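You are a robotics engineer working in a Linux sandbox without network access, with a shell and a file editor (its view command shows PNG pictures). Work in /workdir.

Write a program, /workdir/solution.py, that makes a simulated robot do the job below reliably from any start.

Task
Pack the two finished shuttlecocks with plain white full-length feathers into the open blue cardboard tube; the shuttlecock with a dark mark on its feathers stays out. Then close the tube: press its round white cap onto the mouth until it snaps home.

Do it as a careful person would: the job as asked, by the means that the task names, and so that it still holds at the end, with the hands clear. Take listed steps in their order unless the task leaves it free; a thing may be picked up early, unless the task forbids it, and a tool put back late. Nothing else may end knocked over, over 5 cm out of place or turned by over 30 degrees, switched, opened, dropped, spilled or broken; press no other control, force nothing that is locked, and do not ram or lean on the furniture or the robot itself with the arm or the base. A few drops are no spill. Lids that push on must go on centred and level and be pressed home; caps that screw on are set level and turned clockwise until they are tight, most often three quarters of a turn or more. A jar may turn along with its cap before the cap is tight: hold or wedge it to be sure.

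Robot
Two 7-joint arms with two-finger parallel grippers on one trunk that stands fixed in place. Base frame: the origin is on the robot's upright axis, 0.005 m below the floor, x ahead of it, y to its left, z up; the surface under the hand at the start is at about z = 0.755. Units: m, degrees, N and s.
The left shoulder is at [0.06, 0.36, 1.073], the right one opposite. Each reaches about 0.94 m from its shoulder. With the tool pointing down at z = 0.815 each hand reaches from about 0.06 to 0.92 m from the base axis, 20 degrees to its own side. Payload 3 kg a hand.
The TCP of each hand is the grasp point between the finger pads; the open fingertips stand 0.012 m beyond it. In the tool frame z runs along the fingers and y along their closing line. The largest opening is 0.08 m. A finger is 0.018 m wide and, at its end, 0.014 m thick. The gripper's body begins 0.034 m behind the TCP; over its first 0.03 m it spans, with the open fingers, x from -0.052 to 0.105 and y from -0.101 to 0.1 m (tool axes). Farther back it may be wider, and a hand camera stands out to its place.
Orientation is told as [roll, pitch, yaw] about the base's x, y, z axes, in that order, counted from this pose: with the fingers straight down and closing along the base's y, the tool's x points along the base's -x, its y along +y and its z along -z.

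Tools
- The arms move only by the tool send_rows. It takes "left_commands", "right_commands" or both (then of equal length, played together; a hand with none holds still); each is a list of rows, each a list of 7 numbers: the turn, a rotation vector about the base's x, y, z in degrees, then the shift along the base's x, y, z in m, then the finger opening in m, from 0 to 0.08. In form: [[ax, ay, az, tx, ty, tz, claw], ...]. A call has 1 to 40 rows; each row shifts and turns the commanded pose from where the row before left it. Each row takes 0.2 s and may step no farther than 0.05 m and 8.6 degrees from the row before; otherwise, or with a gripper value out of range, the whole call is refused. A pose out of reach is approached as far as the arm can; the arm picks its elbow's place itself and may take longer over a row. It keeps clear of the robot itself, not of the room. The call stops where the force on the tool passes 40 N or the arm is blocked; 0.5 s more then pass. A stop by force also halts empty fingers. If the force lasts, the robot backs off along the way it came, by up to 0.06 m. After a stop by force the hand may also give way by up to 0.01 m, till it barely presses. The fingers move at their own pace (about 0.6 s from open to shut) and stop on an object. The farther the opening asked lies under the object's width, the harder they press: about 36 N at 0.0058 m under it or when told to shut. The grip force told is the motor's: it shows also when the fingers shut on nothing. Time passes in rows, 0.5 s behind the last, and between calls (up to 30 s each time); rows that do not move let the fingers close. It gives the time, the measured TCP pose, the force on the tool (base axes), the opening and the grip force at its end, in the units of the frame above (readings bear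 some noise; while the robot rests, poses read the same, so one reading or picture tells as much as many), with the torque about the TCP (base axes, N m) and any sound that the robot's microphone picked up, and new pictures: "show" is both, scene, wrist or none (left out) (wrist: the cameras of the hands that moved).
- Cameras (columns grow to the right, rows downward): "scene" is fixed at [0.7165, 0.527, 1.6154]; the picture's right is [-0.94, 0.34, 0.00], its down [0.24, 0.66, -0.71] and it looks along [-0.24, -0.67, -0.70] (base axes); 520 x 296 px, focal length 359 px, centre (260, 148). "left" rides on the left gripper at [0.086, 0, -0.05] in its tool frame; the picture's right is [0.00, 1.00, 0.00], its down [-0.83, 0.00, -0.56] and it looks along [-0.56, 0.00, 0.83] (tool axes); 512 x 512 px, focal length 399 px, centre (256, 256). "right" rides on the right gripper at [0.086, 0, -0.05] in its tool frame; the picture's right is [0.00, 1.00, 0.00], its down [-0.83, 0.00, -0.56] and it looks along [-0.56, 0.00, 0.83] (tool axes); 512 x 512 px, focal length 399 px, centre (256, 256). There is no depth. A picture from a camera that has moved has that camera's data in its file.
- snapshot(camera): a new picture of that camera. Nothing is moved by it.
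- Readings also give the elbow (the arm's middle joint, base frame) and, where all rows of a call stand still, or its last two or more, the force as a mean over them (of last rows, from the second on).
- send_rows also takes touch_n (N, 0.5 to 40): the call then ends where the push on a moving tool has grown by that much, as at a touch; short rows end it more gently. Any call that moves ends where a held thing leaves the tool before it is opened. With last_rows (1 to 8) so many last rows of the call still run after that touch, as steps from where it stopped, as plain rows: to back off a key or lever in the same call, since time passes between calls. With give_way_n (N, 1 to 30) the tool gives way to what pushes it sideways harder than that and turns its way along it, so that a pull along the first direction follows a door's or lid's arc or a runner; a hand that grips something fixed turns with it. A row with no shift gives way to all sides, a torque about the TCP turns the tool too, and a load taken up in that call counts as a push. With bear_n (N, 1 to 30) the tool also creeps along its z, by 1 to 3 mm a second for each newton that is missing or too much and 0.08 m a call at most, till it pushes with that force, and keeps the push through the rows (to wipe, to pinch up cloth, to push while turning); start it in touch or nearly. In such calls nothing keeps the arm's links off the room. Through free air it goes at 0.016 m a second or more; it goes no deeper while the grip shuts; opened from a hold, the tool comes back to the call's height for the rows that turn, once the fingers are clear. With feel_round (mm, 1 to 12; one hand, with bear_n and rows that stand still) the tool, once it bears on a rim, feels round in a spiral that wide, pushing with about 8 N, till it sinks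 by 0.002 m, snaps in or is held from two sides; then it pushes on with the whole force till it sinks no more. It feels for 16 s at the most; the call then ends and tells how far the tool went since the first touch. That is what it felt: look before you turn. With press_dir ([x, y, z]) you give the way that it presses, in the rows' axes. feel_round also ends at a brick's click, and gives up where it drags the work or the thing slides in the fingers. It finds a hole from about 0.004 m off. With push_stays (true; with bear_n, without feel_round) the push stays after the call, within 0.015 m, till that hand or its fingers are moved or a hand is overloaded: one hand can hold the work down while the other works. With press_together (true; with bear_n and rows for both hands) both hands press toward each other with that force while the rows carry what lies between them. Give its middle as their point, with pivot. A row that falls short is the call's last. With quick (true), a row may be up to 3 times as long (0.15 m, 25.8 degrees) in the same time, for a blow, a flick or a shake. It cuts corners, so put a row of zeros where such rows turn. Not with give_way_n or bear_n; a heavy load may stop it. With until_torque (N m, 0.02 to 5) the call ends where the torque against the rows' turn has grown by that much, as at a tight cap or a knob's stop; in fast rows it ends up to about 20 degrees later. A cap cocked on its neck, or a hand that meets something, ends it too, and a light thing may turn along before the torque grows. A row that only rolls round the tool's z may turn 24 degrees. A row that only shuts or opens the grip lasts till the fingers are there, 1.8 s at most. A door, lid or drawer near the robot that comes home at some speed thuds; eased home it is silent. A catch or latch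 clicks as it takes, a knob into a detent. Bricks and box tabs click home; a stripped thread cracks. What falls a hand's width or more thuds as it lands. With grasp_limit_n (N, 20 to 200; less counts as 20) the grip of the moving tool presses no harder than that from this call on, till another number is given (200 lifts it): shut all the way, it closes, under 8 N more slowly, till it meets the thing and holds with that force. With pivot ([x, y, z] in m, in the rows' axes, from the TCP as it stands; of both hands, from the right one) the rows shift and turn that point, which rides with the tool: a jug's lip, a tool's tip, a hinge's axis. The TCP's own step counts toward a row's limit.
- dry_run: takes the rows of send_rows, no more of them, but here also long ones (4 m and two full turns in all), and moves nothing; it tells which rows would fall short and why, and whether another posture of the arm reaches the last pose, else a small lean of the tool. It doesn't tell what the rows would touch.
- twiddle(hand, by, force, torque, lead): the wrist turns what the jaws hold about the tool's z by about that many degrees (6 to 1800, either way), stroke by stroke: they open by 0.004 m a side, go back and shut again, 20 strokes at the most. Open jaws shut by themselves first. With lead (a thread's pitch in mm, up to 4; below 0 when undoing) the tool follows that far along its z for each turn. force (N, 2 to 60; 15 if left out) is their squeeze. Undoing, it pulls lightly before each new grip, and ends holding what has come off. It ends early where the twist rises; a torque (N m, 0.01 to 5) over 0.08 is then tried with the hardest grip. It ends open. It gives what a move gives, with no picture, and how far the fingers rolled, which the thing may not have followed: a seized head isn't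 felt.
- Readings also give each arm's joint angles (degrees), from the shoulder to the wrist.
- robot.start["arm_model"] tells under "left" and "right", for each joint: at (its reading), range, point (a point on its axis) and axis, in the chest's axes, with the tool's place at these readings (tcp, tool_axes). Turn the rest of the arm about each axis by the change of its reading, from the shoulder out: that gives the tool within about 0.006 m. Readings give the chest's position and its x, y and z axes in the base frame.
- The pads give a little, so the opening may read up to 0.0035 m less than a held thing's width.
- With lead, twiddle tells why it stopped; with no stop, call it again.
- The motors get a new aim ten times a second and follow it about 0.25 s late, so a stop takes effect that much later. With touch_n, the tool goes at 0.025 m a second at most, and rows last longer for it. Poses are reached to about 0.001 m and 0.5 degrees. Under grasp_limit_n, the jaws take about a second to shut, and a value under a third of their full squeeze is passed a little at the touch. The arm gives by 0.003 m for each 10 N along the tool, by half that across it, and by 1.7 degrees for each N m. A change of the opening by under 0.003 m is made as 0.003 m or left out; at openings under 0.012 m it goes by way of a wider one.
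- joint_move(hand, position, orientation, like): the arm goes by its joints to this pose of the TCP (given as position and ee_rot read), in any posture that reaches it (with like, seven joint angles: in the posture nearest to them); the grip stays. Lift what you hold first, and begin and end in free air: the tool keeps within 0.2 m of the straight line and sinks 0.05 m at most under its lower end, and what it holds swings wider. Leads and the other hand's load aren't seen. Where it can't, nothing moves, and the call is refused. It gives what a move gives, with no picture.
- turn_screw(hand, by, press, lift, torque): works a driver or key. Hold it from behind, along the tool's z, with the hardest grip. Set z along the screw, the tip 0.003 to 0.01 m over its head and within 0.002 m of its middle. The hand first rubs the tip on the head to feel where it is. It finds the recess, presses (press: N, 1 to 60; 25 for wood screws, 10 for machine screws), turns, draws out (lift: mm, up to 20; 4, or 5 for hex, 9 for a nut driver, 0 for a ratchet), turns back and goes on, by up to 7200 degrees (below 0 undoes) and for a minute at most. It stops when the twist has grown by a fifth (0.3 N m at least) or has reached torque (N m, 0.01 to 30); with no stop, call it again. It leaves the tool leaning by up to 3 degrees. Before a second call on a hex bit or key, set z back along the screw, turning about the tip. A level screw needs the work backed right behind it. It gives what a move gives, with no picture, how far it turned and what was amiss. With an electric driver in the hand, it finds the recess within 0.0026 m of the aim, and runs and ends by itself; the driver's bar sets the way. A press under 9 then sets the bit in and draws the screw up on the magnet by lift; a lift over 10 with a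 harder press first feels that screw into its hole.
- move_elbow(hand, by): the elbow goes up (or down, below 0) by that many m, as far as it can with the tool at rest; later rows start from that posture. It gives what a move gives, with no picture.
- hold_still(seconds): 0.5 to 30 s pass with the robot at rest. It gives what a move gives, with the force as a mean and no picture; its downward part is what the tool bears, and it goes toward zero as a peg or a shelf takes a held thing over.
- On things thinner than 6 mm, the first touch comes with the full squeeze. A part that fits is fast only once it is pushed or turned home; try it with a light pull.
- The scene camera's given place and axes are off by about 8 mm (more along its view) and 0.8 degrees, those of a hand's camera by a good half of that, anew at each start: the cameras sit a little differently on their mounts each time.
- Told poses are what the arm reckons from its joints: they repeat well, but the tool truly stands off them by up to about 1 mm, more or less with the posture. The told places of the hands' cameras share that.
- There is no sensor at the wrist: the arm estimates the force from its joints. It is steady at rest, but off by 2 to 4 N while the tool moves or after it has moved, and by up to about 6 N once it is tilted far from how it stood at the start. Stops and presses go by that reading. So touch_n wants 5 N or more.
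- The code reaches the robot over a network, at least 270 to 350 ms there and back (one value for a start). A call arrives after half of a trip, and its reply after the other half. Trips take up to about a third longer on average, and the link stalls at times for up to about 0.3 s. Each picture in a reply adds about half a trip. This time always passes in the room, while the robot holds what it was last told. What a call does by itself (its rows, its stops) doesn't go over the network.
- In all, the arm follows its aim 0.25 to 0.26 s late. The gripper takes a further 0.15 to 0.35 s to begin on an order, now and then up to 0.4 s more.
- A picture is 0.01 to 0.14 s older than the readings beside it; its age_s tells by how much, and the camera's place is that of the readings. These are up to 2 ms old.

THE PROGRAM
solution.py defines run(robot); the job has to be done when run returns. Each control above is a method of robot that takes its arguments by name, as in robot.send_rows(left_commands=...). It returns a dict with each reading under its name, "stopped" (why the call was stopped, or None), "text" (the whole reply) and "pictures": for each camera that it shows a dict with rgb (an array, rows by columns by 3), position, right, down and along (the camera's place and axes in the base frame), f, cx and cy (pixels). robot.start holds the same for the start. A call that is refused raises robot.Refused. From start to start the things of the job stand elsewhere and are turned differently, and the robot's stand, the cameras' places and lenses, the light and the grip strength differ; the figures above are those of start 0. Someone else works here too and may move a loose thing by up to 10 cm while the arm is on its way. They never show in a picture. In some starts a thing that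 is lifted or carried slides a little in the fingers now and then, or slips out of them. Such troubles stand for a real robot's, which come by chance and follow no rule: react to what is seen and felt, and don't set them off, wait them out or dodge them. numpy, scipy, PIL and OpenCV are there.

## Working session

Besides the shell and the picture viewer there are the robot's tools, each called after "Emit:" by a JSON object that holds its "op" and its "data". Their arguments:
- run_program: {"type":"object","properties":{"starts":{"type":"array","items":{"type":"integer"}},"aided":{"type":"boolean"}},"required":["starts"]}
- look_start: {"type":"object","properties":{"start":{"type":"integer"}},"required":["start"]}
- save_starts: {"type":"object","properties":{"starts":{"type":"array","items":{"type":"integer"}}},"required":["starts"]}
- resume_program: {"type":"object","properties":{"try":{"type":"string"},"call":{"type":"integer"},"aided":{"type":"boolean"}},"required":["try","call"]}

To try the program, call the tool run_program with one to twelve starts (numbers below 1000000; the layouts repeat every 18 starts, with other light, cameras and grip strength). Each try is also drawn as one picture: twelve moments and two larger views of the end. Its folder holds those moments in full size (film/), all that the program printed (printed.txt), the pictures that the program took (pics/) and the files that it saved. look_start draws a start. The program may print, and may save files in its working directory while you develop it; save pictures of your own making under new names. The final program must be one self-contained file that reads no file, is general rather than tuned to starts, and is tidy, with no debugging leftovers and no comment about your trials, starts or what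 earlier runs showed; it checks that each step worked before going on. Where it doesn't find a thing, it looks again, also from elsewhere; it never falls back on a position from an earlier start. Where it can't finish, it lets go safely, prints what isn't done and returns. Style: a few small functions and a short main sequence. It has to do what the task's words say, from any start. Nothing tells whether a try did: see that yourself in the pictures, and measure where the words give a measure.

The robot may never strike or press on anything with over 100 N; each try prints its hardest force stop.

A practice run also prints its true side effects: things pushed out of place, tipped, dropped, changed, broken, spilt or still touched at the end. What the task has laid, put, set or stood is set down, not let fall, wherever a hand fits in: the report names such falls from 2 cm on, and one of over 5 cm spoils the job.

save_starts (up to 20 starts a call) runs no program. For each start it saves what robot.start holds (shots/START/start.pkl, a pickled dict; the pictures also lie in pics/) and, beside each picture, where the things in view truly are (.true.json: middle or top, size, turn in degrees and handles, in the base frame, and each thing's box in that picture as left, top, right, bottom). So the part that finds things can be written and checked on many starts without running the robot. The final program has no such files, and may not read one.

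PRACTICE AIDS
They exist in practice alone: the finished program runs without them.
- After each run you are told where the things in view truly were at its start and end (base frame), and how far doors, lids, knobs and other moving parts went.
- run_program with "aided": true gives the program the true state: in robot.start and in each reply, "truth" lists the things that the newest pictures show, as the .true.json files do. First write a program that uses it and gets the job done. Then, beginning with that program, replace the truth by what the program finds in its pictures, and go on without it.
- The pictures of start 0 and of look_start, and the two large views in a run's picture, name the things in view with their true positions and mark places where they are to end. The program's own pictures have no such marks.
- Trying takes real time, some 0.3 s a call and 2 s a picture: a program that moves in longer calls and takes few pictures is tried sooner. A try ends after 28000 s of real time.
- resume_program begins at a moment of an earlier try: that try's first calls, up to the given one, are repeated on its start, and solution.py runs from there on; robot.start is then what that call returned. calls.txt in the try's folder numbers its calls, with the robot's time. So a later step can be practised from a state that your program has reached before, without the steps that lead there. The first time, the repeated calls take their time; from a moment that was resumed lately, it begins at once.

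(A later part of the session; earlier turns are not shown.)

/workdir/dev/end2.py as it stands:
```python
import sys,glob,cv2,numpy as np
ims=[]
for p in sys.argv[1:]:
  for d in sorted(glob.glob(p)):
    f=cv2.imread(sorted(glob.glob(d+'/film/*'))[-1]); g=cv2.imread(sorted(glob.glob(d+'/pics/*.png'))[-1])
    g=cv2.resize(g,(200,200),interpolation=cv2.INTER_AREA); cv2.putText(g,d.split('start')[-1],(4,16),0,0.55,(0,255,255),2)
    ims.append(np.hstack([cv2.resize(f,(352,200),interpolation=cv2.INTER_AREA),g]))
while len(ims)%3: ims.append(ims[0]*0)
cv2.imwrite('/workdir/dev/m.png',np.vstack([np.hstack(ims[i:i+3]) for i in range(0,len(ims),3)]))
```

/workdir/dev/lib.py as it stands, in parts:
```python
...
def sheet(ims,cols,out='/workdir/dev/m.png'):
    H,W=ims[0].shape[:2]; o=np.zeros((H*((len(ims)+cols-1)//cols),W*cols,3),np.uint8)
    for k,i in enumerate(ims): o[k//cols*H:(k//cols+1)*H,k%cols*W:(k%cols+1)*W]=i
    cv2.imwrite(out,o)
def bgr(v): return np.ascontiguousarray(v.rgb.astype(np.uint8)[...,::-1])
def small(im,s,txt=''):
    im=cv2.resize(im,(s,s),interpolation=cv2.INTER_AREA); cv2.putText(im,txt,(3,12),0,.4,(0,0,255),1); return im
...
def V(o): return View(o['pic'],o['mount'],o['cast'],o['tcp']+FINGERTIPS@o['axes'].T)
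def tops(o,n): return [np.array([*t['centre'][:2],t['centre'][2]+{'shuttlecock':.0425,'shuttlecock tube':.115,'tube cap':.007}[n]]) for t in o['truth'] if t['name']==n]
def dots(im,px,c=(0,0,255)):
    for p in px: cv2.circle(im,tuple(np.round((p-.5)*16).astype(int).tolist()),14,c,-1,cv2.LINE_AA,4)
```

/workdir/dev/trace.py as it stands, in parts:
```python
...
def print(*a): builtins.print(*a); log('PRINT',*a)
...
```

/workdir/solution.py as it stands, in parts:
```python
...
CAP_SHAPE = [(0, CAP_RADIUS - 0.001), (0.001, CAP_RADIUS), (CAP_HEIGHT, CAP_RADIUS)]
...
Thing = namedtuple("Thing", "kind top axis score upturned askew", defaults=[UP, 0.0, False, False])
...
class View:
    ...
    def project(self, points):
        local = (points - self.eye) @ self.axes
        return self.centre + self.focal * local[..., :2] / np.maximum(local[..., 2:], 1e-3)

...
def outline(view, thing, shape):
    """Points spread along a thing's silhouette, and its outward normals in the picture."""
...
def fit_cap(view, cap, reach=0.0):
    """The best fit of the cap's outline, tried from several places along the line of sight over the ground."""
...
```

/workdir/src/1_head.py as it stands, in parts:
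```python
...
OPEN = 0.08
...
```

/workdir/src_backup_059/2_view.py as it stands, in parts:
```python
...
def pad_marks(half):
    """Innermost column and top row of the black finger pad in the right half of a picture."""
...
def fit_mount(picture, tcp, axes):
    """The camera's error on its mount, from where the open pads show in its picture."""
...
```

```bash
cd /workdir; python3 dev/end2.py 'runs/067_*'; grep -v "send_rows$\|snapshot$\|dry_run$" runs/067_start3018/calls.txt | cut -c1-250; echo; grep -v "send_rows$\|snapshot$\|dry_run$" runs/067_start3025/calls.txt | cut -c1-250; echo; grep -v "send_rows$\|snapshot$\|dry_run$" runs/067_start3029/calls.txt | cut -c1-250; cat dev/trace.py; cat dev/chk.py
```

```text
48 94.9 s move_elbow

80 187.4 s move_elbow

71 158.2 s move_elbow


# ---- development trace (not part of the program)
import pickle, sys, traceback, builtins
_f=open('log.txt','w'); LOG=[]; JL=[]
np.set_printoptions(precision=4,suppress=True,linewidth=200)
def log(*a): _f.write(' '.join(map(str,a))+'\n'); _f.flush()
def print(*a): builtins.print(*a); log('PRINT',*a)
def brief(x):
    if isinstance(x,Thing): return f"<{x.kind} {(x.top*1e3).round(1).tolist()} ax{x.axis[:2].round(2).tolist()} {x.score:.2f}>"
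    if isinstance(x,Pose): return f"P({(x.point*1e3).round(1).tolist()},{x.pitch:.0f},{x.yaw:.0f})"
    if isinstance(x,Arm): return x.side
    if isinstance(x,(list,tuple)): return '['+', '.join(map(brief,x))+']'
    if isinstance(x,float): return f'{x:.4f}'
    return str(x)
def _wrap(n):
    f=globals()[n]
    def g(*a,**k):
        r=f(*a,**k); log('  ',n,'->',brief(a[0].things if n=='survey' else r[-1:] if n=='find_fixtures' else r)); return r
    globals()[n]=g
for _n in ('survey','see_tube','plan','approach','carry_to_tube','seek_tube','seating','fit_tube','tube_has_moved','find_fixtures','find_things'): _wrap(_n)
_look=Arm.look
def look(s):
    v=_look(s); r=s.robot.last; tag=sys._getframe(1).f_code.co_name
    tr=[t for t in r.get('truth',[]) if t['name'] in('shuttlecock','shuttlecock tube','tube cap')]
    LOG.append(dict(tag=tag,side=s.side,pic=r['pictures'][s.side],tcp=s.tcp,axes=s.axes,claw=s.claw,width=s.width,truth=tr,mount=np.median(s.mounts or [np.zeros(4)],axis=0),cast=s.bench_colour))
    log('LOOK',len(LOG)-1,tag,s.side,brief(s.pose),s.width,[(t['name'][-4:],t['centre'],t['tilt']) for t in tr]); return v
Arm.look=look
_run=run
def hook(robot,n,k): return None
def run(robot):
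    class R:
        start=robot.start; Refused=robot.Refused
        def __getattr__(s,n):
            def f(**k):
                r=R.last=hook(robot,n,k) or getattr(robot,n)(**k)
                ex=[x[:170] for x in r['text'].split('\n') if not x.startswith(('left_','right_','chest','t:','truth','left joints','right joints','taken','stops so far'))]
                for side in('left','right'):
                    if side+'_commands' in k and n=='send_rows': JL.append((r['t'],side,r[side+'_joint angles'],r[side+'_elbow'],r[side+'_position'],r[side+'_ee_rot'],r[side+'_wrist_force']))
                if ex: log(r.get('t'),n,ex)
                return r
            return f
    try: _run(R())
    except Exception: log(traceback.format_exc()); raise
    finally: pickle.dump(LOG,open('views.pkl','wb')); pickle.dump(JL,open('joints.pkl','wb'))
import sys
from lib import *
for d in sorted(glob.glob('/workdir/'+sys.argv[1])):
    L=pickle.load(open(d+'/views.pkl','rb')); J=pickle.load(open(d+'/joints.pkl','rb'))
    tube=[x for o in L for x in o['truth'] if x['name']=='shuttlecock tube'][-1]; c=np.array(tube['centre']); bench=c[2]-.115
    sh=[[x for x in o['truth'] if x['name']=='shuttlecock'] for o in L]; sh=[s for s in sh if len(s)==2][-1]
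    cap=[x for o in L for x in o['truth'] if x['name']=='tube cap'][-1]
    gaps=[round((o['tcp'][2]-bench-0.0122*abs(o['axes'][2,2])-.009*abs(o['axes'][2,0]))*1e3,1).item() for o in L if o['tag']=='take_cap']
    print(d[-4:],[((np.array(s['centre'])-c)*1e3).round().astype(int).tolist()+[s['tilt']] for s in sh],((cap['centre']-c)*1e3).round(),cap['tilt'],'gaps',gaps,'seat',sum(o['tag']=='seat_cap' for o in L))
```

View /workdir/dev/m.png

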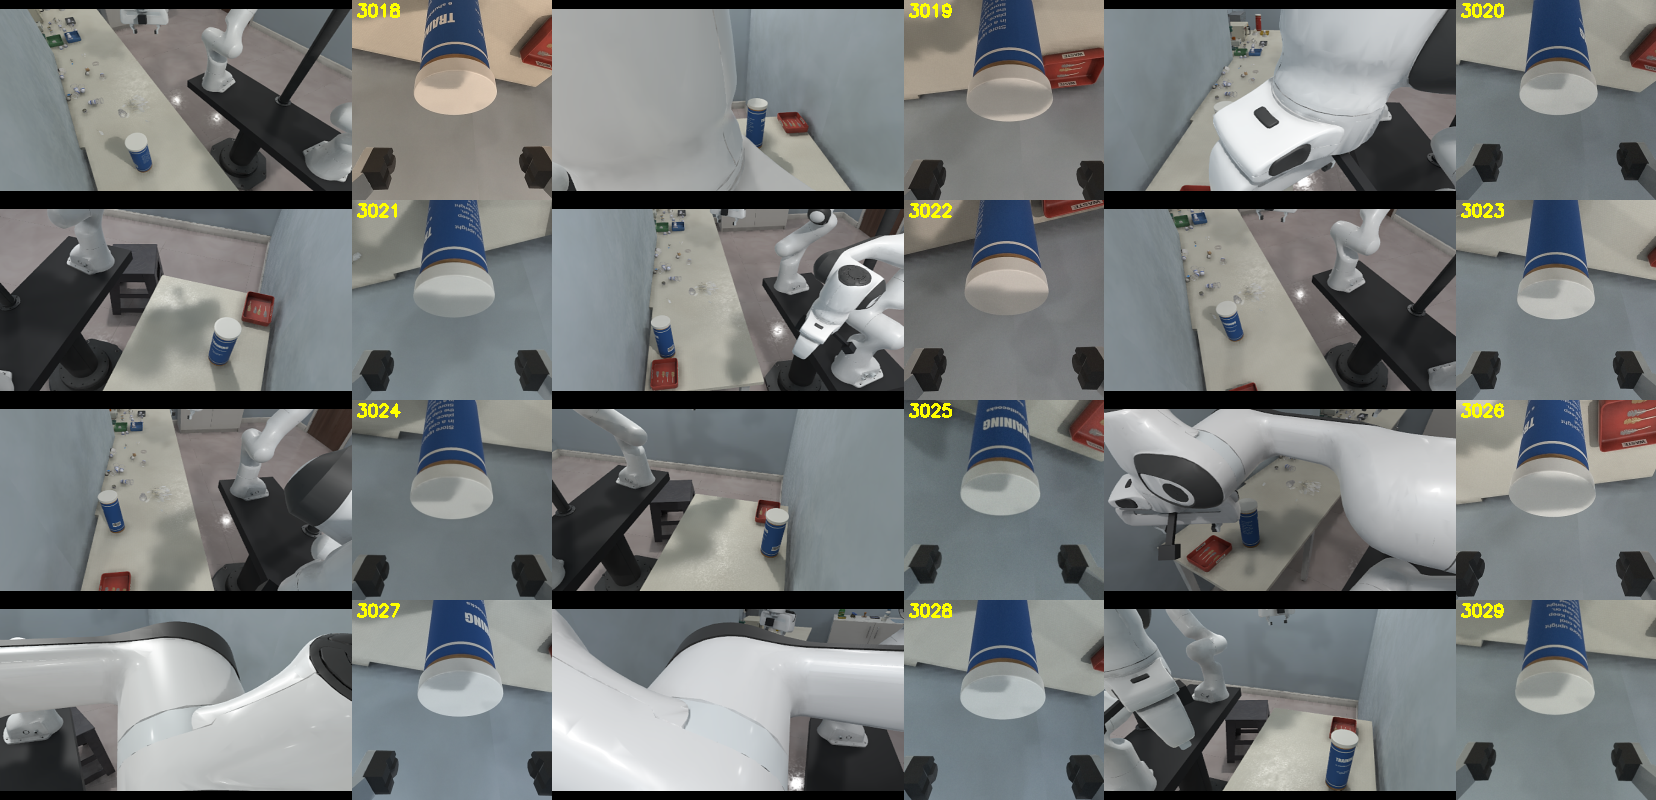

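```bash
cd /workdir; cp solution.py dev/final_a.py; cat src/*.py dev/trace.py > solution.py
```

```text
(no output)
```

Emit:
{"op": "run_program", "data": {"starts": [3015,3016,3017,3018,3025,3029], "aided": true}}

```text
start 3015: the program ran to its end; ended at 576 s after 279 calls; force stops 0; side effects: none; picture: runs/068_start3015/film.png
truly, at the start (base frame, m): shuttlecock middle [0.412, 0.118, 0.791], turned 152.0 degrees; shuttlecock tube middle [0.821, 0.02, 0.863], turned -93.0 degrees; shuttlecock middle [0.514, 0.205, 0.791], turned -21.0 degrees
truly, at the end (base frame, m): shuttlecock tube middle [0.821, 0.02, 0.863], turned -93.0 degrees
Setback: the cap did not come between the fingers
Setback: stopped in row 9 (left hand): the held thing left the tool; the commanded pose is now the measured one
Setback: stopped in row 7 (left hand): the held thing left the tool; the commanded pose is now the measured one
Setback: the cap lay hollow side up and had to be turned over
Setback: stopped in row 5 (left hand): the held thing left the tool; the commanded pose is now the measured one
Setback: stopped in row 6 (left hand): the held thing left the tool; the commanded pose is now the measured one
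Done: the plain shuttlecocks are in the tube and the cap has snapped home.

start 3016: the program ran to its end; ended at 188 s after 89 calls; force stops 0; side effects: none; picture: runs/068_start3016/film.png
truly, at the start (base frame, m): shuttlecock middle [0.701, 0.312, 0.791], turned 29.0 degrees; shuttlecock tube middle [0.658, 0.115, 0.864], turned 115.0 degrees; shuttlecock middle [0.693, 0.218, 0.791], turned 95.0 degrees
truly, at the end (base frame, m): shuttlecock tube middle [0.659, 0.115, 0.864], turned 115.0 degrees; feather middle [0.501, -0.413, 0.767], turned 172.0 degrees; feather middle [0.497, -0.447, 0.76], turned -143.0 degrees; feather middle [0.525, -0.413, 0.768], turned -178.0 degrees; feather middle [0.507, -0.446, 0.761], turned -148.0 degrees; feather middle [0.473, -0.401, 0.76], turned -125.0 degrees
Done: the plain shuttlecocks are in the tube and the cap has snapped home.

start 3017: the program ran to its end; ended at 195 s after 89 calls; force stops 0; side effects: none; picture: runs/068_start3017/film.png
truly, at the start (base frame, m): shuttlecock middle [0.575, 0.201, 0.786], turned -56.0 degrees; shuttlecock tube middle [0.792, 0.061, 0.858], turned -125.0 degrees; shuttlecock middle [0.446, 0.012, 0.786], turned 171.0 degrees
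truly, at the end (base frame, m): shuttlecock tube middle [0.793, 0.06, 0.858], turned -125.0 degrees
Done: the plain shuttlecocks are in the tube and the cap has snapped home.

start 3018: the program ran to its end; ended at 183 s after 88 calls; force stops 0; side effects: none; picture: runs/068_start3018/film.png
truly, at the start (base frame, m): shuttlecock middle [0.648, 0.025, 0.797], turned 66.0 degrees; shuttlecock tube middle [0.71, -0.107, 0.869], turned -30.0 degrees; shuttlecock middle [0.573, -0.08, 0.797], turned 63.0 degrees
truly, at the end (base frame, m): shuttlecock tube middle [0.71, -0.107, 0.869], turned -30.0 degrees; feather middle [0.541, -0.492, 0.773], turned 168.0 degrees; feather middle [0.514, -0.478, 0.765], turned -129.0 degrees; feather middle [0.543, -0.475, 0.772], turned 150.0 degrees; feather middle [0.565, -0.495, 0.774], turned 178.0 degrees; feather middle [0.544, -0.502, 0.767], turned 119.0 degrees
Done: the plain shuttlecocks are in the tube and the cap has snapped home.

start 3025: the program ran to its end; ended at 188 s after 87 calls; force stops 0; side effects: none; picture: runs/068_start3025/film.png
truly, at the start (base frame, m): shuttlecock middle [0.463, 0.105, 0.792], turned 24.0 degrees; shuttlecock tube middle [0.857, -0.013, 0.864], turned -84.0 degrees; shuttlecock middle [0.772, -0.146, 0.792], turned 131.0 degrees
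truly, at the end (base frame, m): shuttlecock tube middle [0.857, -0.013, 0.864], turned -84.0 degrees
Done: the plain shuttlecocks are in the tube and the cap has snapped home.

start 3029: the program ran to its end; ended at 176 s after 85 calls; force stops 0; side effects: none; picture: runs/068_start3029/film.png
truly, at the start (base frame, m): shuttlecock middle [0.53, 0.206, 0.799], turned -69.0 degrees; shuttlecock tube middle [0.754, -0.218, 0.871], turned 20.0 degrees; shuttlecock middle [0.455, -0.095, 0.799], turned -147.0 degrees
truly, at the end (base frame, m): shuttlecock tube middle [0.755, -0.218, 0.871], turned 20.0 degrees; feather middle [0.521, -0.53, 0.774], turned 169.0 degrees; feather middle [0.523, -0.513, 0.774], turned 151.0 degrees; feather middle [0.494, -0.516, 0.767], turned -129.0 degrees; feather middle [0.512, -0.493, 0.768], turned 147.0 degrees; feather middle [0.545, -0.532, 0.775], turned 178.0 degrees; feather middle [0.539, -0.503, 0.771], turned -160.0 degrees; feather middle [0.524, -0.54, 0.769], turned 120.0 degrees; feather middle [0.499, -0.495, 0.758], turned 180.0 degrees; feather middle [0.531, -0.491, 0.767], turned 172.0 degrees; feather middle [0.501, -0.515, 0.759], turned -174.0 degrees; feather middle [0.547, -0.529, 0.771], turned 145.0 degrees; feather middle [0.558, -0.524, 0.772], turned 166.0 degrees; feather middle [0.505, -0.527, 0.76], turned -176.0 degrees; feather middle [0.509, -0.467, 0.759], turned 161.0 degrees; feather middle [0.544, -0.515, 0.766], turned -164.0 degrees
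Done: the plain shuttlecocks are in the tube and the cap has snapped home.
```

```bash
cd /workdir; grep -n "PRINT\|take_cap\|send_rows\|plan \|carry_to" runs/068_start3015/log.txt | cut -c1-330 | sed -n 1,110p
```

```text
11:   plan -> [right, P([404.5, 113.4, 821.0],-30,44), P([819.9, 20.5, 993.0],-30,27)]
18:LOOK 5 carry_to_tube right P([818.6, 20.5, 1078.4],-30,26) 0.0628 [('cock', [0.817, 0.02, 1.048], 0), ('tube', [0.821, 0.02, 0.863], 0), ('cock', [0.514, 0.205, 0.791], 0), (' cap', [0.625, -0.106, 0.755], 0)]
20:   carry_to_tube -> P([820.3, 20.5, 1078.0],-30,27)
34:   plan -> [right, P([508.3, 200.8, 823.7],-25,41), P([813.5, 20.3, 995.7],-25,27)]
41:LOOK 12 carry_to_tube right P([813.1, 20.5, 1079.3],-25,27) 0.064 [('cock', [0.819, 0.02, 0.795], 1), ('tube', [0.821, 0.02, 0.863], 0), ('cock', [0.815, 0.021, 1.047], 1), (' cap', [0.625, -0.106, 0.755], 0)]
43:   carry_to_tube -> P([819.9, 20.1, 1080.7],-25,27)
57:   plan -> [left, P([621.5, -107.0, 764.6],-20,-30), P([813.6, 20.0, 995.6],-20,-14)]
64:122.9 send_rows ["stopped in row 20 (left hand): the force on the tool changed by as much as was asked; the commanded pose now lies on the row's line, as far along as the tool got"]
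65:LOOK 19 take_cap left P([590.0, -90.7, 766.0],-20,-30) 0.08 [('cock', [0.82, 0.02, 0.795], 1), ('tube', [0.821, 0.02, 0.863], 0), ('cock', [0.819, 0.02, 0.82], 2), (' cap', [0.625, -0.106, 0.755], 0)]
66:LOOK 20 take_cap left P([618.0, -104.8, 766.0],-20,-30) 0.08 [('cock', [0.82, 0.02, 0.795], 1), ('tube', [0.821, 0.02, 0.863], 0), ('cock', [0.819, 0.02, 0.82], 2), (' cap', [0.626, -0.11, 0.755], 0)]
67:LOOK 21 take_cap left P([619.8, -108.4, 766.7],-20,-30) 0.08 [('cock', [0.82, 0.02, 0.795], 1), ('tube', [0.821, 0.02, 0.863], 0), ('cock', [0.819, 0.02, 0.82], 2), (' cap', [0.625, -0.112, 0.755], 0)]
68:LOOK 22 take_cap left P([617.6, -111.2, 766.3],-20,-30) 0.08 [('cock', [0.82, 0.02, 0.795], 1), ('tube', [0.821, 0.02, 0.863], 0), ('cock', [0.819, 0.02, 0.82], 2), (' cap', [0.623, -0.115, 0.755], 0)]
69:LOOK 23 take_cap left P([615.5, -113.9, 766.1],-20,-30) 0.08 [('cock', [0.82, 0.02, 0.795], 1), ('tube', [0.821, 0.02, 0.863], 0), ('cock', [0.819, 0.02, 0.82], 2), (' cap', [0.622, -0.118, 0.755], 0)]
70:PRINT Setback: the cap did not come between the fingers
81:   plan -> [left, P([618.3, -121.1, 762.1],-20,-31), P([820.2, 20.2, 993.1],-20,-14)]
88:183.7 send_rows ["stopped in row 18 (left hand): the force on the tool changed by as much as was asked; the commanded pose now lies on the row's line, as far along as the tool got"]
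89:LOOK 29 take_cap left P([585.9, -102.9, 766.0],-20,-31) 0.08 [('cock', [0.82, 0.02, 0.795], 1), ('tube', [0.821, 0.02, 0.863], 0), ('cock', [0.819, 0.02, 0.82], 2), (' cap', [0.62, -0.121, 0.755], 0)]
90:LOOK 30 take_cap left P([606.8, -115.0, 766.1],-20,-31) 0.08 [('cock', [0.82, 0.02, 0.795], 1), ('tube', [0.821, 0.02, 0.863], 0), ('cock', [0.819, 0.02, 0.82], 2), (' cap', [0.621, -0.123, 0.755], 0)]
91:LOOK 31 take_cap left P([606.5, -118.8, 766.2],-20,-31) 0.08 [('cock', [0.82, 0.02, 0.795], 1), ('tube', [0.821, 0.02, 0.863], 0), ('cock', [0.819, 0.02, 0.82], 2), (' cap', [0.619, -0.127, 0.755], 0)]
92:195.8 send_rows ["stopped in row 9 (left hand): the force on the tool changed by as much as was asked; the commanded pose now lies on the row's line, as far along as the tool got"]
93:201.0 send_rows ['heard: thud', 'stopped in row 9 (left hand): the held thing left the tool; the commanded pose is now the measured one']
94:PRINT Setback: stopped in row 9 (left hand): the held thing left the tool; the commanded pose is now the measured one
106:   plan -> [left, P([704.9, -163.2, 761.7],-20,-39), P([820.0, 19.6, 992.7],-20,-14)]
113:   plan -> [left, P([699.2, -158.2, 761.7],-25,-29), P([550.0, 200.0, 787.4],65,0)]
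120:252.9 send_rows ["stopped in row 18 (left hand): the force on the tool changed by as much as was asked; the commanded pose now lies on the row's line, as far along as the tool got"]
121:LOOK 39 take_cap left P([674.6, -144.6, 766.1],-25,-29) 0.08 [('cock', [0.82, 0.02, 0.795], 1), ('tube', [0.821, 0.02, 0.863], 0), ('cock', [0.819, 0.02, 0.82], 2), (' cap', [0.707, -0.162, 0.755], 180)]
122:LOOK 40 take_cap left P([701.3, -158.9, 766.0],-25,-29) 0.08 [('cock', [0.82, 0.02, 0.795], 1), ('tube', [0.821, 0.02, 0.863], 0), ('cock', [0.819, 0.02, 0.82], 2), (' cap', [0.707, -0.162, 0.755], 180)]
123:263.7 send_rows ["stopped in row 9 (left hand): the force on the tool changed by as much as was asked; the commanded pose now lies on the row's line, as far along as the tool got"]
124:268.5 send_rows ['heard: thud', 'stopped in row 7 (left hand): the held thing left the tool; the commanded pose is now the measured one']
125:PRINT Setback: stopped in row 7 (left hand): the held thing left the tool; the commanded pose is now the measured one
137:   plan -> [left, P([705.0, -163.6, 761.7],-20,-39), P([820.1, 20.0, 992.7],-20,-14)]
144:   plan -> [left, P([704.9, -160.3, 761.7],-25,-29), P([550.0, 200.0, 787.4],65,0)]
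151:326.0 send_rows ["stopped in row 19 (left hand): the force on the tool changed by as much as was asked; the commanded pose now lies on the row's line, as far along as the tool got"]
152:LOOK 48 take_cap left P([678.1, -145.7, 765.9],-25,-29) 0.08 [('cock', [0.82, 0.02, 0.795], 1), ('tube', [0.821, 0.02, 0.863], 0), ('cock', [0.819, 0.02, 0.82], 2), (' cap', [0.707, -0.162, 0.755], 180)]
153:LOOK 49 take_cap left P([706.7, -161.6, 766.4],-25,-29) 0.08 [('cock', [0.82, 0.02, 0.795], 1), ('tube', [0.821, 0.02, 0.863], 0), ('cock', [0.819, 0.02, 0.82], 2), (' cap', [0.707, -0.162, 0.755], 180)]
154:336.9 send_rows ["stopped in row 8 (left hand): the force on the tool changed by as much as was asked; the commanded pose now lies on the row's line, as far along as the tool got"]
155:348.6 send_rows ["stopped in row 11 (left hand): the force on the tool changed by as much as was asked; the commanded pose now lies on the row's line, as far along as the tool got"]
156:PRINT Setback: the cap lay hollow side up and had to be turned over
169:   plan -> [left, P([552.1, 193.7, 761.7],-20,-19), P([820.4, 19.6, 992.7],-20,-14)]
176:407.9 send_rows ["stopped in row 18 (left hand): the force on the tool changed by as much as was asked; the commanded pose now lies on the row's line, as far along as the tool got"]
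177:LOOK 55 take_cap left P([522.2, 204.4, 766.3],-20,-19) 0.08 [('cock', [0.82, 0.02, 0.795], 1), ('tube', [0.821, 0.02, 0.863], 0), ('cock', [0.819, 0.02, 0.82], 2), (' cap', [0.553, 0.193, 0.755], 0)]
178:LOOK 56 take_cap left P([552.7, 194.0, 766.3],-20,-19) 0.08 [('cock', [0.82, 0.02, 0.795], 1), ('tube', [0.821, 0.02, 0.863], 0), ('cock', [0.819, 0.02, 0.82], 2), (' cap', [0.554, 0.193, 0.755], 0)]
179:416.9 send_rows ["stopped in row 7 (left hand): the force on the tool changed by as much as was asked; the commanded pose now lies on the row's line, as far along as the tool got"]
180:421.4 send_rows ['stopped in row 5 (left hand): the held thing left the tool; the commanded pose is now the measured one']
181:PRINT Setback: stopped in row 5 (left hand): the held thing left the tool; the commanded pose is now the measured one
193:   plan -> [left, P([553.5, 194.0, 761.8],-20,-19), P([820.2, 19.9, 992.8],-20,-14)]
200:469.1 send_rows ["stopped in row 17 (left hand): the force on the tool changed by as much as was asked; the commanded pose now lies on the row's line, as far along as the tool got"]
201:LOOK 62 take_cap left P([524.3, 203.3, 766.6],-20,-19) 0.08 [('cock', [0.82, 0.02, 0.795], 1), ('tube', [0.821, 0.02, 0.863], 0), ('cock', [0.819, 0.02, 0.82], 2), (' cap', [0.555, 0.194, 0.755], 0)]
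202:LOOK 63 take_cap left P([554.6, 194.5, 766.1],-20,-19) 0.08 [('cock', [0.82, 0.02, 0.795], 1), ('tube', [0.821, 0.02, 0.863], 0), ('cock', [0.819, 0.02, 0.82], 2), (' cap', [0.555, 0.194, 0.755], 0)]
203:477.9 send_rows ["stopped in row 8 (left hand): the force on the tool changed by as much as was asked; the commanded pose now lies on the row's line, as far along as the tool got"]
204:482.5 send_rows ['heard: thud', 'stopped in row 6 (left hand): the held thing left the tool; the commanded pose is now the measured one']
205:PRINT Setback: stopped in row 6 (left hand): the held thing left the tool; the commanded pose is now the measured one
217:   plan -> [left, P([557.8, 195.6, 762.1],-20,-18), P([820.0, 19.9, 993.1],-20,-14)]
224:523.0 send_rows ["stopped in row 18 (left hand): the force on the tool changed by as much as was asked; the commanded pose now lies on the row's line, as far along as the tool got"]
225:LOOK 69 take_cap left P([527.1, 207.1, 765.8],-20,-18) 0.08 [('cock', [0.82, 0.02, 0.795], 1), ('tube', [0.821, 0.02, 0.863], 0), ('cock', [0.819, 0.02, 0.82], 2), (' cap', [0.558, 0.197, 0.755], 0)]
226:LOOK 70 take_cap left P([557.5, 196.2, 766.1],-20,-18) 0.08 [('cock', [0.82, 0.02, 0.795], 1), ('tube', [0.821, 0.02, 0.863], 0), ('cock', [0.819, 0.02, 0.82], 2), (' cap', [0.558, 0.196, 0.755], 0)]
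227:531.9 send_rows ["stopped in row 7 (left hand): the force on the tool changed by as much as was asked; the commanded pose now lies on the row's line, as far along as the tool got"]
228:LOOK 71 carry_to_tube left P([819.7, 21.7, 1030.0],-20,-14) 0.0784 [('cock', [0.82, 0.02, 0.795], 1), ('tube', [0.821, 0.02, 0.863], 0), ('cock', [0.819, 0.02, 0.82], 2), (' cap', [0.82, 0.02, 1.021], 0)]
230:   carry_to_tube -> P([819.7, 20.6, 1028.1],-20,-14)
246:564.0 send_rows ['heard: snap', "stopped in row 24 (left hand): the force on the tool changed by as much as was asked; the commanded pose now lies on the row's line, as far along as the tool got"]
251:PRINT Done: the plain shuttlecocks are in the tube and the cap has snapped home.
```

```bash
cd /workdir; cat dev/lib.py; cat dev/v.py; grep -h -o "grasp_limit_n=[0-9a-zA-Z_]*" runs/*/solution.py | sort | uniq -c; ls dev; ls runs/*/views.pkl | wc -l; nproc
```

```text
import glob,pickle,json,time
for _f in sorted(glob.glob('/workdir/src/[0-9]*.py')): exec(compile(open(_f).read(),_f,'exec'))
np.set_printoptions(precision=2,suppress=True,linewidth=200)
def start_view(d,h):
    r=d[h+'_ee_rot']; m=fit_mount(d['pictures'][h],np.array(d[h+'_position']),tool_axes(r[1],r[2],r[0]))
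    return View(d['pictures'][h],m if m is not None else np.zeros(4)),m
def runs(pat=('runs/015_*','runs/016_*')):
    for p in pat:
        for d in sorted(glob.glob('/workdir/'+p)):
            try: yield d.split('start')[-1],pickle.load(open(d+'/views.pkl','rb'))
            except FileNotFoundError: pass
def sheet(ims,cols,out='/workdir/dev/m.png'):
    H,W=ims[0].shape[:2]; o=np.zeros((H*((len(ims)+cols-1)//cols),W*cols,3),np.uint8)
    for k,i in enumerate(ims): o[k//cols*H:(k//cols+1)*H,k%cols*W:(k%cols+1)*W]=i
    cv2.imwrite(out,o)
def bgr(v): return np.ascontiguousarray(v.rgb.astype(np.uint8)[...,::-1])
def small(im,s,txt=''):
    im=cv2.resize(im,(s,s),interpolation=cv2.INTER_AREA); cv2.putText(im,txt,(3,12),0,.4,(0,0,255),1); return im
ALL=('runs/015_*','runs/016_*','runs/017_*')
def prep(L):
    ms={'left':[],'right':[]}; cast={}
    for o in L:
        if o['tag']=='survey' and o['side'] not in cast:
            v=View(o['pic'],np.zeros(4),np.ones(3),o['tcp']+FINGERTIPS@o['axes'].T); x,y=np.meshgrid(np.arange(.5,.7,.005),np.arange(-.2,.2,.005)); px=v.project(np.stack([x,y,x*0+.75],-1)); px=px[v.within(px)].astype(int)
            c=np.log(cv2.GaussianBlur(v.rgb,(0,0),2)[px[:,1],px[:,0]]+4); m=c.mean(1,keepdims=True)
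            cast[o['side']]=np.exp(np.median(c-m,0)+np.median(m))-4
    for o in L:
        if 'mount' in o: continue
        if o['claw']==OPEN:
            m=fit_mount(o['pic'],o['tcp'],o['axes'])
            if m is not None: ms[o['side']].append(m)
        o['mount']=np.median(ms[o['side']] or [np.zeros(4)],axis=0); o['cast']=cast.get(o['side'],0); o['nm']=len(ms[o['side']])
    return L
def V(o): return View(o['pic'],o['mount'],o['cast'],o['tcp']+FINGERTIPS@o['axes'].T)
def tops(o,n): return [np.array([*t['centre'][:2],t['centre'][2]+{'shuttlecock':.0425,'shuttlecock tube':.115,'tube cap':.007}[n]]) for t in o['truth'] if t['name']==n]
def dots(im,px,c=(0,0,255)):
    for p in px: cv2.circle(im,tuple(np.round((p-.5)*16).astype(int).tolist()),14,c,-1,cv2.LINE_AA,4)
import sys
from lib import *
ims=[]; ims2=[]
for a in sys.argv[1:]:
    d,k=a.split(':'); o=prep(pickle.load(open(f'runs/{d}/views.pkl','rb')))[int(k)]; v=V(o); ims.append(small(bgr(v),360,f"{a} {o['tag']} {o['side']}"))
    ims2.append(small((np.dstack([np.maximum(v.bluish,.7*v.white),.7*v.white,np.maximum(.7*v.white,.4*v.brown)])*255).astype(np.uint8),360))
sheet(ims+ims2,len(ims))
    287 grasp_limit_n=20
      6 grasp_limit_n=lim
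a.py
b.py
ba.pkl
ba.py
base.py
c.py
capfeat.py
chk.py
d.py
e.py
ed.py
end.py
end2.py
exp1.py
f.py
fake.py
final_a.py
flip.py
g.py
gripstat.py
gs.py
h.py
inhand.py
inject.py
inject2.py
l.sh
lib.py
m.png
mc.py
mont.py
moved.py
moved2.py
out.txt
resume.py
rows.pkl
s.py
seat.py
sheet.py
sheet0.png
sheet1.png
sheet2.png
sheet3.png
sheet4.png
sheet5.png
show.py
slides.py
trace.py
truth_run.py
upfit.py
v.py
why.py
why2.py
x_flip.py
z.py
197
2
```

```bash
cd /workdir; grep -l "grasp_limit_n=lim" runs/*/solution.py; cat dev/slides.py; cat dev/inhand.py | head -40; cat > dev/tc.py <<'E'
import sys
from lib import *
ims=[]
L=pickle.load(open(f'/workdir/runs/{sys.argv[1]}/views.pkl','rb'))
for k in map(int,sys.argv[2:]):
    o=L[k]; v=V(o); t=tops(o,'tube cap')[0]; im=bgr(v)
    f=fit_cap(v,Thing('cap',t),0.012)
    dots(im,v.project(outline(v,f,CAP_SHAPE)[0])[::4])
    print(k,(f.top-t)*1e3,f.axis,f.score)
    ims.append(small(im,512,str(k)))
sheet(ims,3)
E
cd dev; python3 tc.py 068_start3015 19 20 21 29 30 31
```

```text
runs/026_start250/solution.py
runs/027_start240/solution.py
runs/027_start241/solution.py
runs/027_start250/solution.py
runs/028_start241/solution.py
runs/028_start250/solution.py
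import sys
from lib import *
for s,L in runs(sys.argv[1:]):
    t=''
    for k,o in enumerate(L[:60]):
        if o['tag'] in('carry_to_tube',):
            n='tube cap' if o['claw']>.05 else 'shuttlecock'
            c=[q for q in o['truth'] if q['name']==n and np.linalg.norm(q['centre']-o['tcp'])<.08]
            t+=f" {n[:1]}:{(c[0]['centre'][2]-o['tcp'][2]+(.007 if n=='tube cap' else .0375))*1e3:.0f}/{c[0]['tilt']}" if c else f' {n[:1]}:?'
    print(s,t,end=' |')
import sys
from lib import *
for s,L in runs(sys.argv[1:]):
    for k,o in enumerate(L[:80]):
        if o['tag']=='take_cap' and L[k+1]['tag']!='take_cap':
            v=V(o); c0=fit_cap(v,o['tcp']-[0,0,.002],0.012); yaw=bearing(-o['axes'][:,0]); h=heading(yaw)
            d=c0.top-o['tcp']; txt=f"{s} k{k} before: ahead {d@h*1e3:.1f} up {d[2]*1e3:.1f} sc {c0.score:.2f}"
            o=L[k+1]
            if o['tag']=='carry_to_tube':
                c=fit_cap(V(o),o['tcp']-[0,0,.002],0.012); h=heading(bearing(-o['axes'][:,0])); d=c.top-o['tcp']
                txt+=f" | after: ahead {d@h*1e3:.1f} up {d[2]*1e3:.1f} lean {np.degrees(c.axis@h):.1f} sc {c.score:.2f} w {o['width']}"
            else: txt+=' | SLIP/none'
            print(txt)
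19 [-6.72  1.35  2.44] [0. 0. 1.] 0.7
20 [-7.31  1.45  2.49] [ 0. -0.  1.] 0.88125
21 [-7.55  1.13  2.49] [ 0. -0.  1.] 0.85625
29 [-13.48   5.49   5.14] [ 0. -0.  1.] 0.76875
30 [-14.31   4.79   5.49] [ 0. -0.  1.] 0.85625
31 [-13.99   5.7    5.4 ] [ 0. -0.  1.] 0.86875
```

View /workdir/dev/m.png

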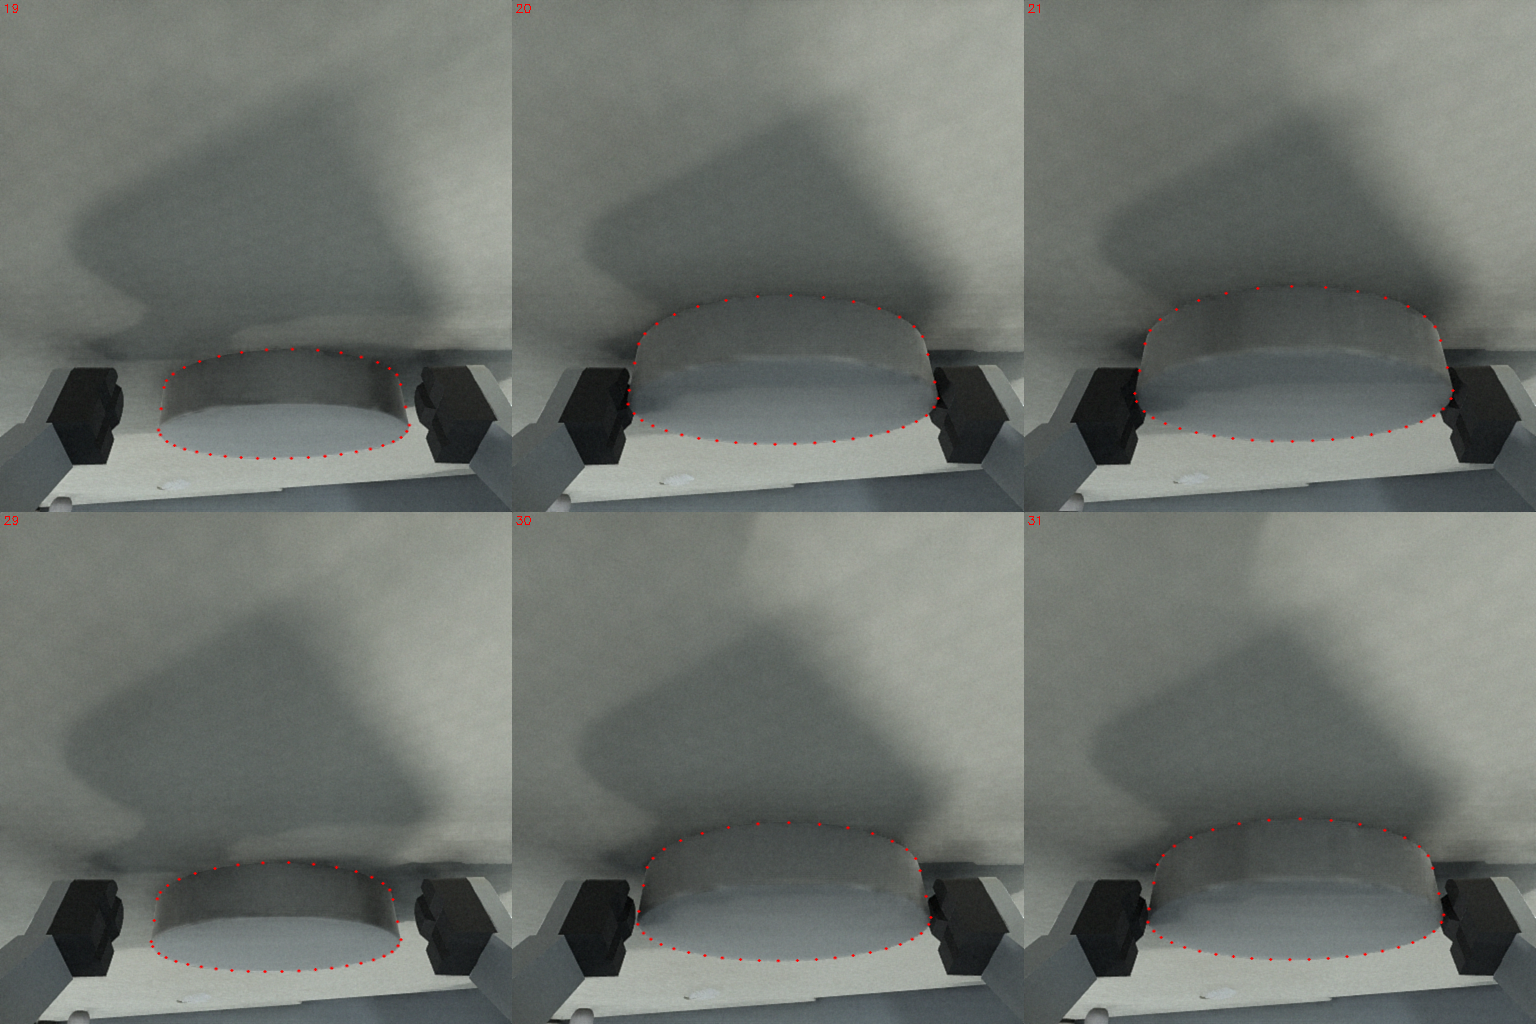

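```bash
cd /workdir/dev; cat > ms.py <<'E'
import sys
from lib import *
L=pickle.load(open(f'/workdir/runs/{sys.argv[1]}/views.pkl','rb'))
for k,o in enumerate(L):
    if o['side']!=sys.argv[2] or o['claw']!=OPEN: continue
    m=fit_mount(o['pic'],o['tcp'],o['axes'])
    light=np.asarray(o['pic']['rgb'],float).max(2)
    print(k,o['tag'],o['width'],None if m is None else (m*1e3).round(1),(o['mount']*1e3).round(1),[None if p is None else np.round(p,1) for p in (pad_marks(light[:,255::-1]),pad_marks(light[:,256:]))])
E
python3 ms.py 068_start3015 left | head -40
```

```text
0 survey 0.08 [ -9.   -2.4 -22.6   9.1] [ -7.3  -0.7 -18.1   6.4] [array([ 95.5, 368.6]), array([158.4, 366.5])]
3 look_past_tube 0.08 [-2.5  3.  -6.5  4.3] [ -5.6   0.9 -13.6   4.3] [array([132.5, 367.6]), array([158.4, 366.5])]
8 survey 0.08 [ -9.3  -1.4 -22.8   3.9] [ -7.3  -0.2 -18.1   4.1] [array([ 95.7, 367.6]), array([158.4, 366.5])]
9 inspect_tube 0.08 [-2.9  3.  -6.7  5.3] [ -5.6   0.9 -13.6   4.3] [array([132.4, 368. ]), array([158.5, 366.5])]
10 look_past_tube 0.08 None [ -5.6   0.9 -13.6   4.3] [None, array([158.5, 366.5])]
15 survey 0.08 [ -8.6  -2.1 -22.8  12.6] [ -7.1  -0.2 -18.1   4.8] [array([ 95.6, 370.7]), array([158.5, 366.5])]
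16 inspect_tube 0.08 [-3.1  2.5 -7.6  3.7] [ -5.6   0.9 -13.6   4.3] [array([132.4, 368.1]), array([158.5, 366.5])]
18 look_past_tube 0.08 None [ -5.6   0.9 -13.6   4.3] [array([132.5, 367.6]), None]
19 take_cap 0.08 None [ -5.6   0.9 -13.6   4.3] [array([132.4, 367.8]), None]
20 take_cap 0.08 None [ -5.6   0.9 -13.6   4.3] [array([139.1, 367.9]), array([165.2, 349.7])]
21 take_cap 0.08 None [ -5.6   0.9 -13.6   4.3] [array([139.3, 367.8]), array([164.3, 348.8])]
22 take_cap 0.08 None [ -5.6   0.9 -13.6   4.3] [array([138.6, 367.8]), array([163.9, 348.9])]
23 take_cap 0.08 None [ -5.6   0.9 -13.6   4.3] [array([139.3, 367.8]), array([167.2, 349.5])]
24 survey 0.08 [ -9.3  -1.4 -22.7  -3.7] [ -7.1  -0.2 -18.1   4.1] [array([ 95.8, 365.9]), array([158.4, 366.5])]
28 look_past_tube 0.08 [  1.7  -2.1 -21.8 -12.8] [ -5.6  -1.4 -21.8   3.9] [array([132.5, 367.6]), array([123.1, 371.5])]
29 take_cap 0.08 None [ -5.6  -1.4 -21.8   3.9] [array([132.5, 367.8]), None]
30 take_cap 0.08 None [ -5.6  -1.4 -21.8   3.9] [array([132.5, 367.8]), array([151.7, 350. ])]
31 take_cap 0.08 None [ -5.6  -1.4 -21.8   3.9] [array([122.9, 368. ]), array([157.3, 349.3])]
32 survey 0.08 [ -9.1  -1.  -23.1  -3.8] [ -7.1  -1.2 -22.2   3.9] [array([ 95.2, 366. ]), array([158.5, 366.5])]
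36 look_past_tube 0.08 [-2.7  2.8 -6.6  2.8] [ -5.6  -1.  -21.8   3.8] [array([132.4, 367.7]), array([158.5, 366.8])]
38 look_past_tube 0.08 [-2.9  3.6 -6.6  2.6] [ -4.4  -0.  -17.7   3.7] [array([132.4, 367.6]), array([158.5, 366.8])]
39 take_cap 0.08 [-2.6  3.  -6.4  3.9] [ -3.1   0.9 -13.6   3.8] [array([132.4, 367.7]), array([158.5, 366.6])]
40 take_cap 0.08 [-2.7  3.5 -3.4  2.9] [ -3.    1.7 -10.6   3.7] [array([136.1, 367.7]), array([162.9, 366.5])]
41 survey 0.0796 [ -9.3  -2.  -23.6  -3.9] [ -3.    1.7 -10.6   3.7] [array([ 94. , 366.2]), array([157.6, 366.4])]
45 look_past_tube 0.0796 [-2.3  2.4 -7.1  4.2] [ -3.    1.7 -10.6   3.7] [array([131.6, 367.7]), array([157.7, 366.8])]
47 look_past_tube 0.0796 [-3.3  3.3 -7.2  1.2] [ -3.    1.7 -10.6   3.7] [array([131.5, 367.6]), array([157.8, 366.7])]
48 take_cap 0.08 [-2.5  3.  -6.3  3.2] [-2.9  2.5 -7.6  3.7] [array([132.4, 367.7]), array([158.5, 366.6])]
49 take_cap 0.08 [-2.5  3.8 -2.6  3.8] [-2.9  2.7 -7.1  3.7] [array([138.3, 367.7]), array([164. , 366.4])]
50 survey 0.08 [ -9.5  -1.9 -22.1  -3.8] [-2.9  2.5 -7.6  3.7] [array([ 94. , 365.6]), array([158.4, 366.5])]
54 look_past_tube 0.08 [ -6.4   0.3 -16.5  18.1] [ -3.    1.7 -10.6   3.7] [array([108. , 368.9]), array([158.5, 363.2])]
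55 take_cap 0.08 [-2.5  2.6 -6.5  2.9] [-2.9  2.5 -7.6  3.7] [array([132.5, 367.9]), array([158.6, 366.5])]
56 take_cap 0.08 None [-2.9  2.5 -7.6  3.7] [array([131.6, 367.9]), None]
57 survey 0.0796 [ -8.7  -2.3 -23.   13.8] [-2.9  2.5 -7.6  3.7] [array([ 95. , 370.9]), array([157.9, 366.4])]
61 look_past_tube 0.0796 [ -5.7   0.6 -15.2  11.2] [-2.9  2.5 -7.6  3.7] [array([111. , 368.1]), array([157.9, 364.4])]
62 take_cap 0.08 [-2.9  3.1 -6.5  3.8] [-2.9  2.6 -7.1  3.7] [array([132.4, 367.8]), array([158.5, 366.5])]
63 take_cap 0.08 [-3.   3.  -5.2  3.6] [-2.9  2.6 -6.7  3.7] [array([132. , 367.9]), array([162.4, 366.4])]
64 survey 0.08 [ -9.6  -1.1 -23.3  -4.8] [-3.   2.6 -7.1  3.6] [array([ 94.3, 365.6]), array([158.4, 366.5])]
68 look_past_tube 0.08 [ -5.5   1.  -14.3   2.5] [-3.   2.5 -7.6  3.6] [array([113. , 367.9]), array([158.5, 366.9])]
69 take_cap 0.08 [-2.6  2.4 -6.4  3.7] [-3.   2.5 -7.1  3.6] [array([132.4, 367.9]), array([158.6, 366.5])]
70 take_cap 0.08 None [-3.   2.5 -7.1  3.6] [array([132. , 367.9]), None]
```

```bash
cd /workdir/dev; python3 - <<'E'
from lib import *
L=pickle.load(open('/workdir/runs/068_start3015/views.pkl','rb'))
ims=[cv2.imread('/workdir/runs/068_start3015/pics/000_left.png')]+[np.ascontiguousarray(L[k]['pic']['rgb'][...,::-1]) for k in (0,3,9,28,54)]
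sheet(ims,3)
E
```

```text
(no output)
```

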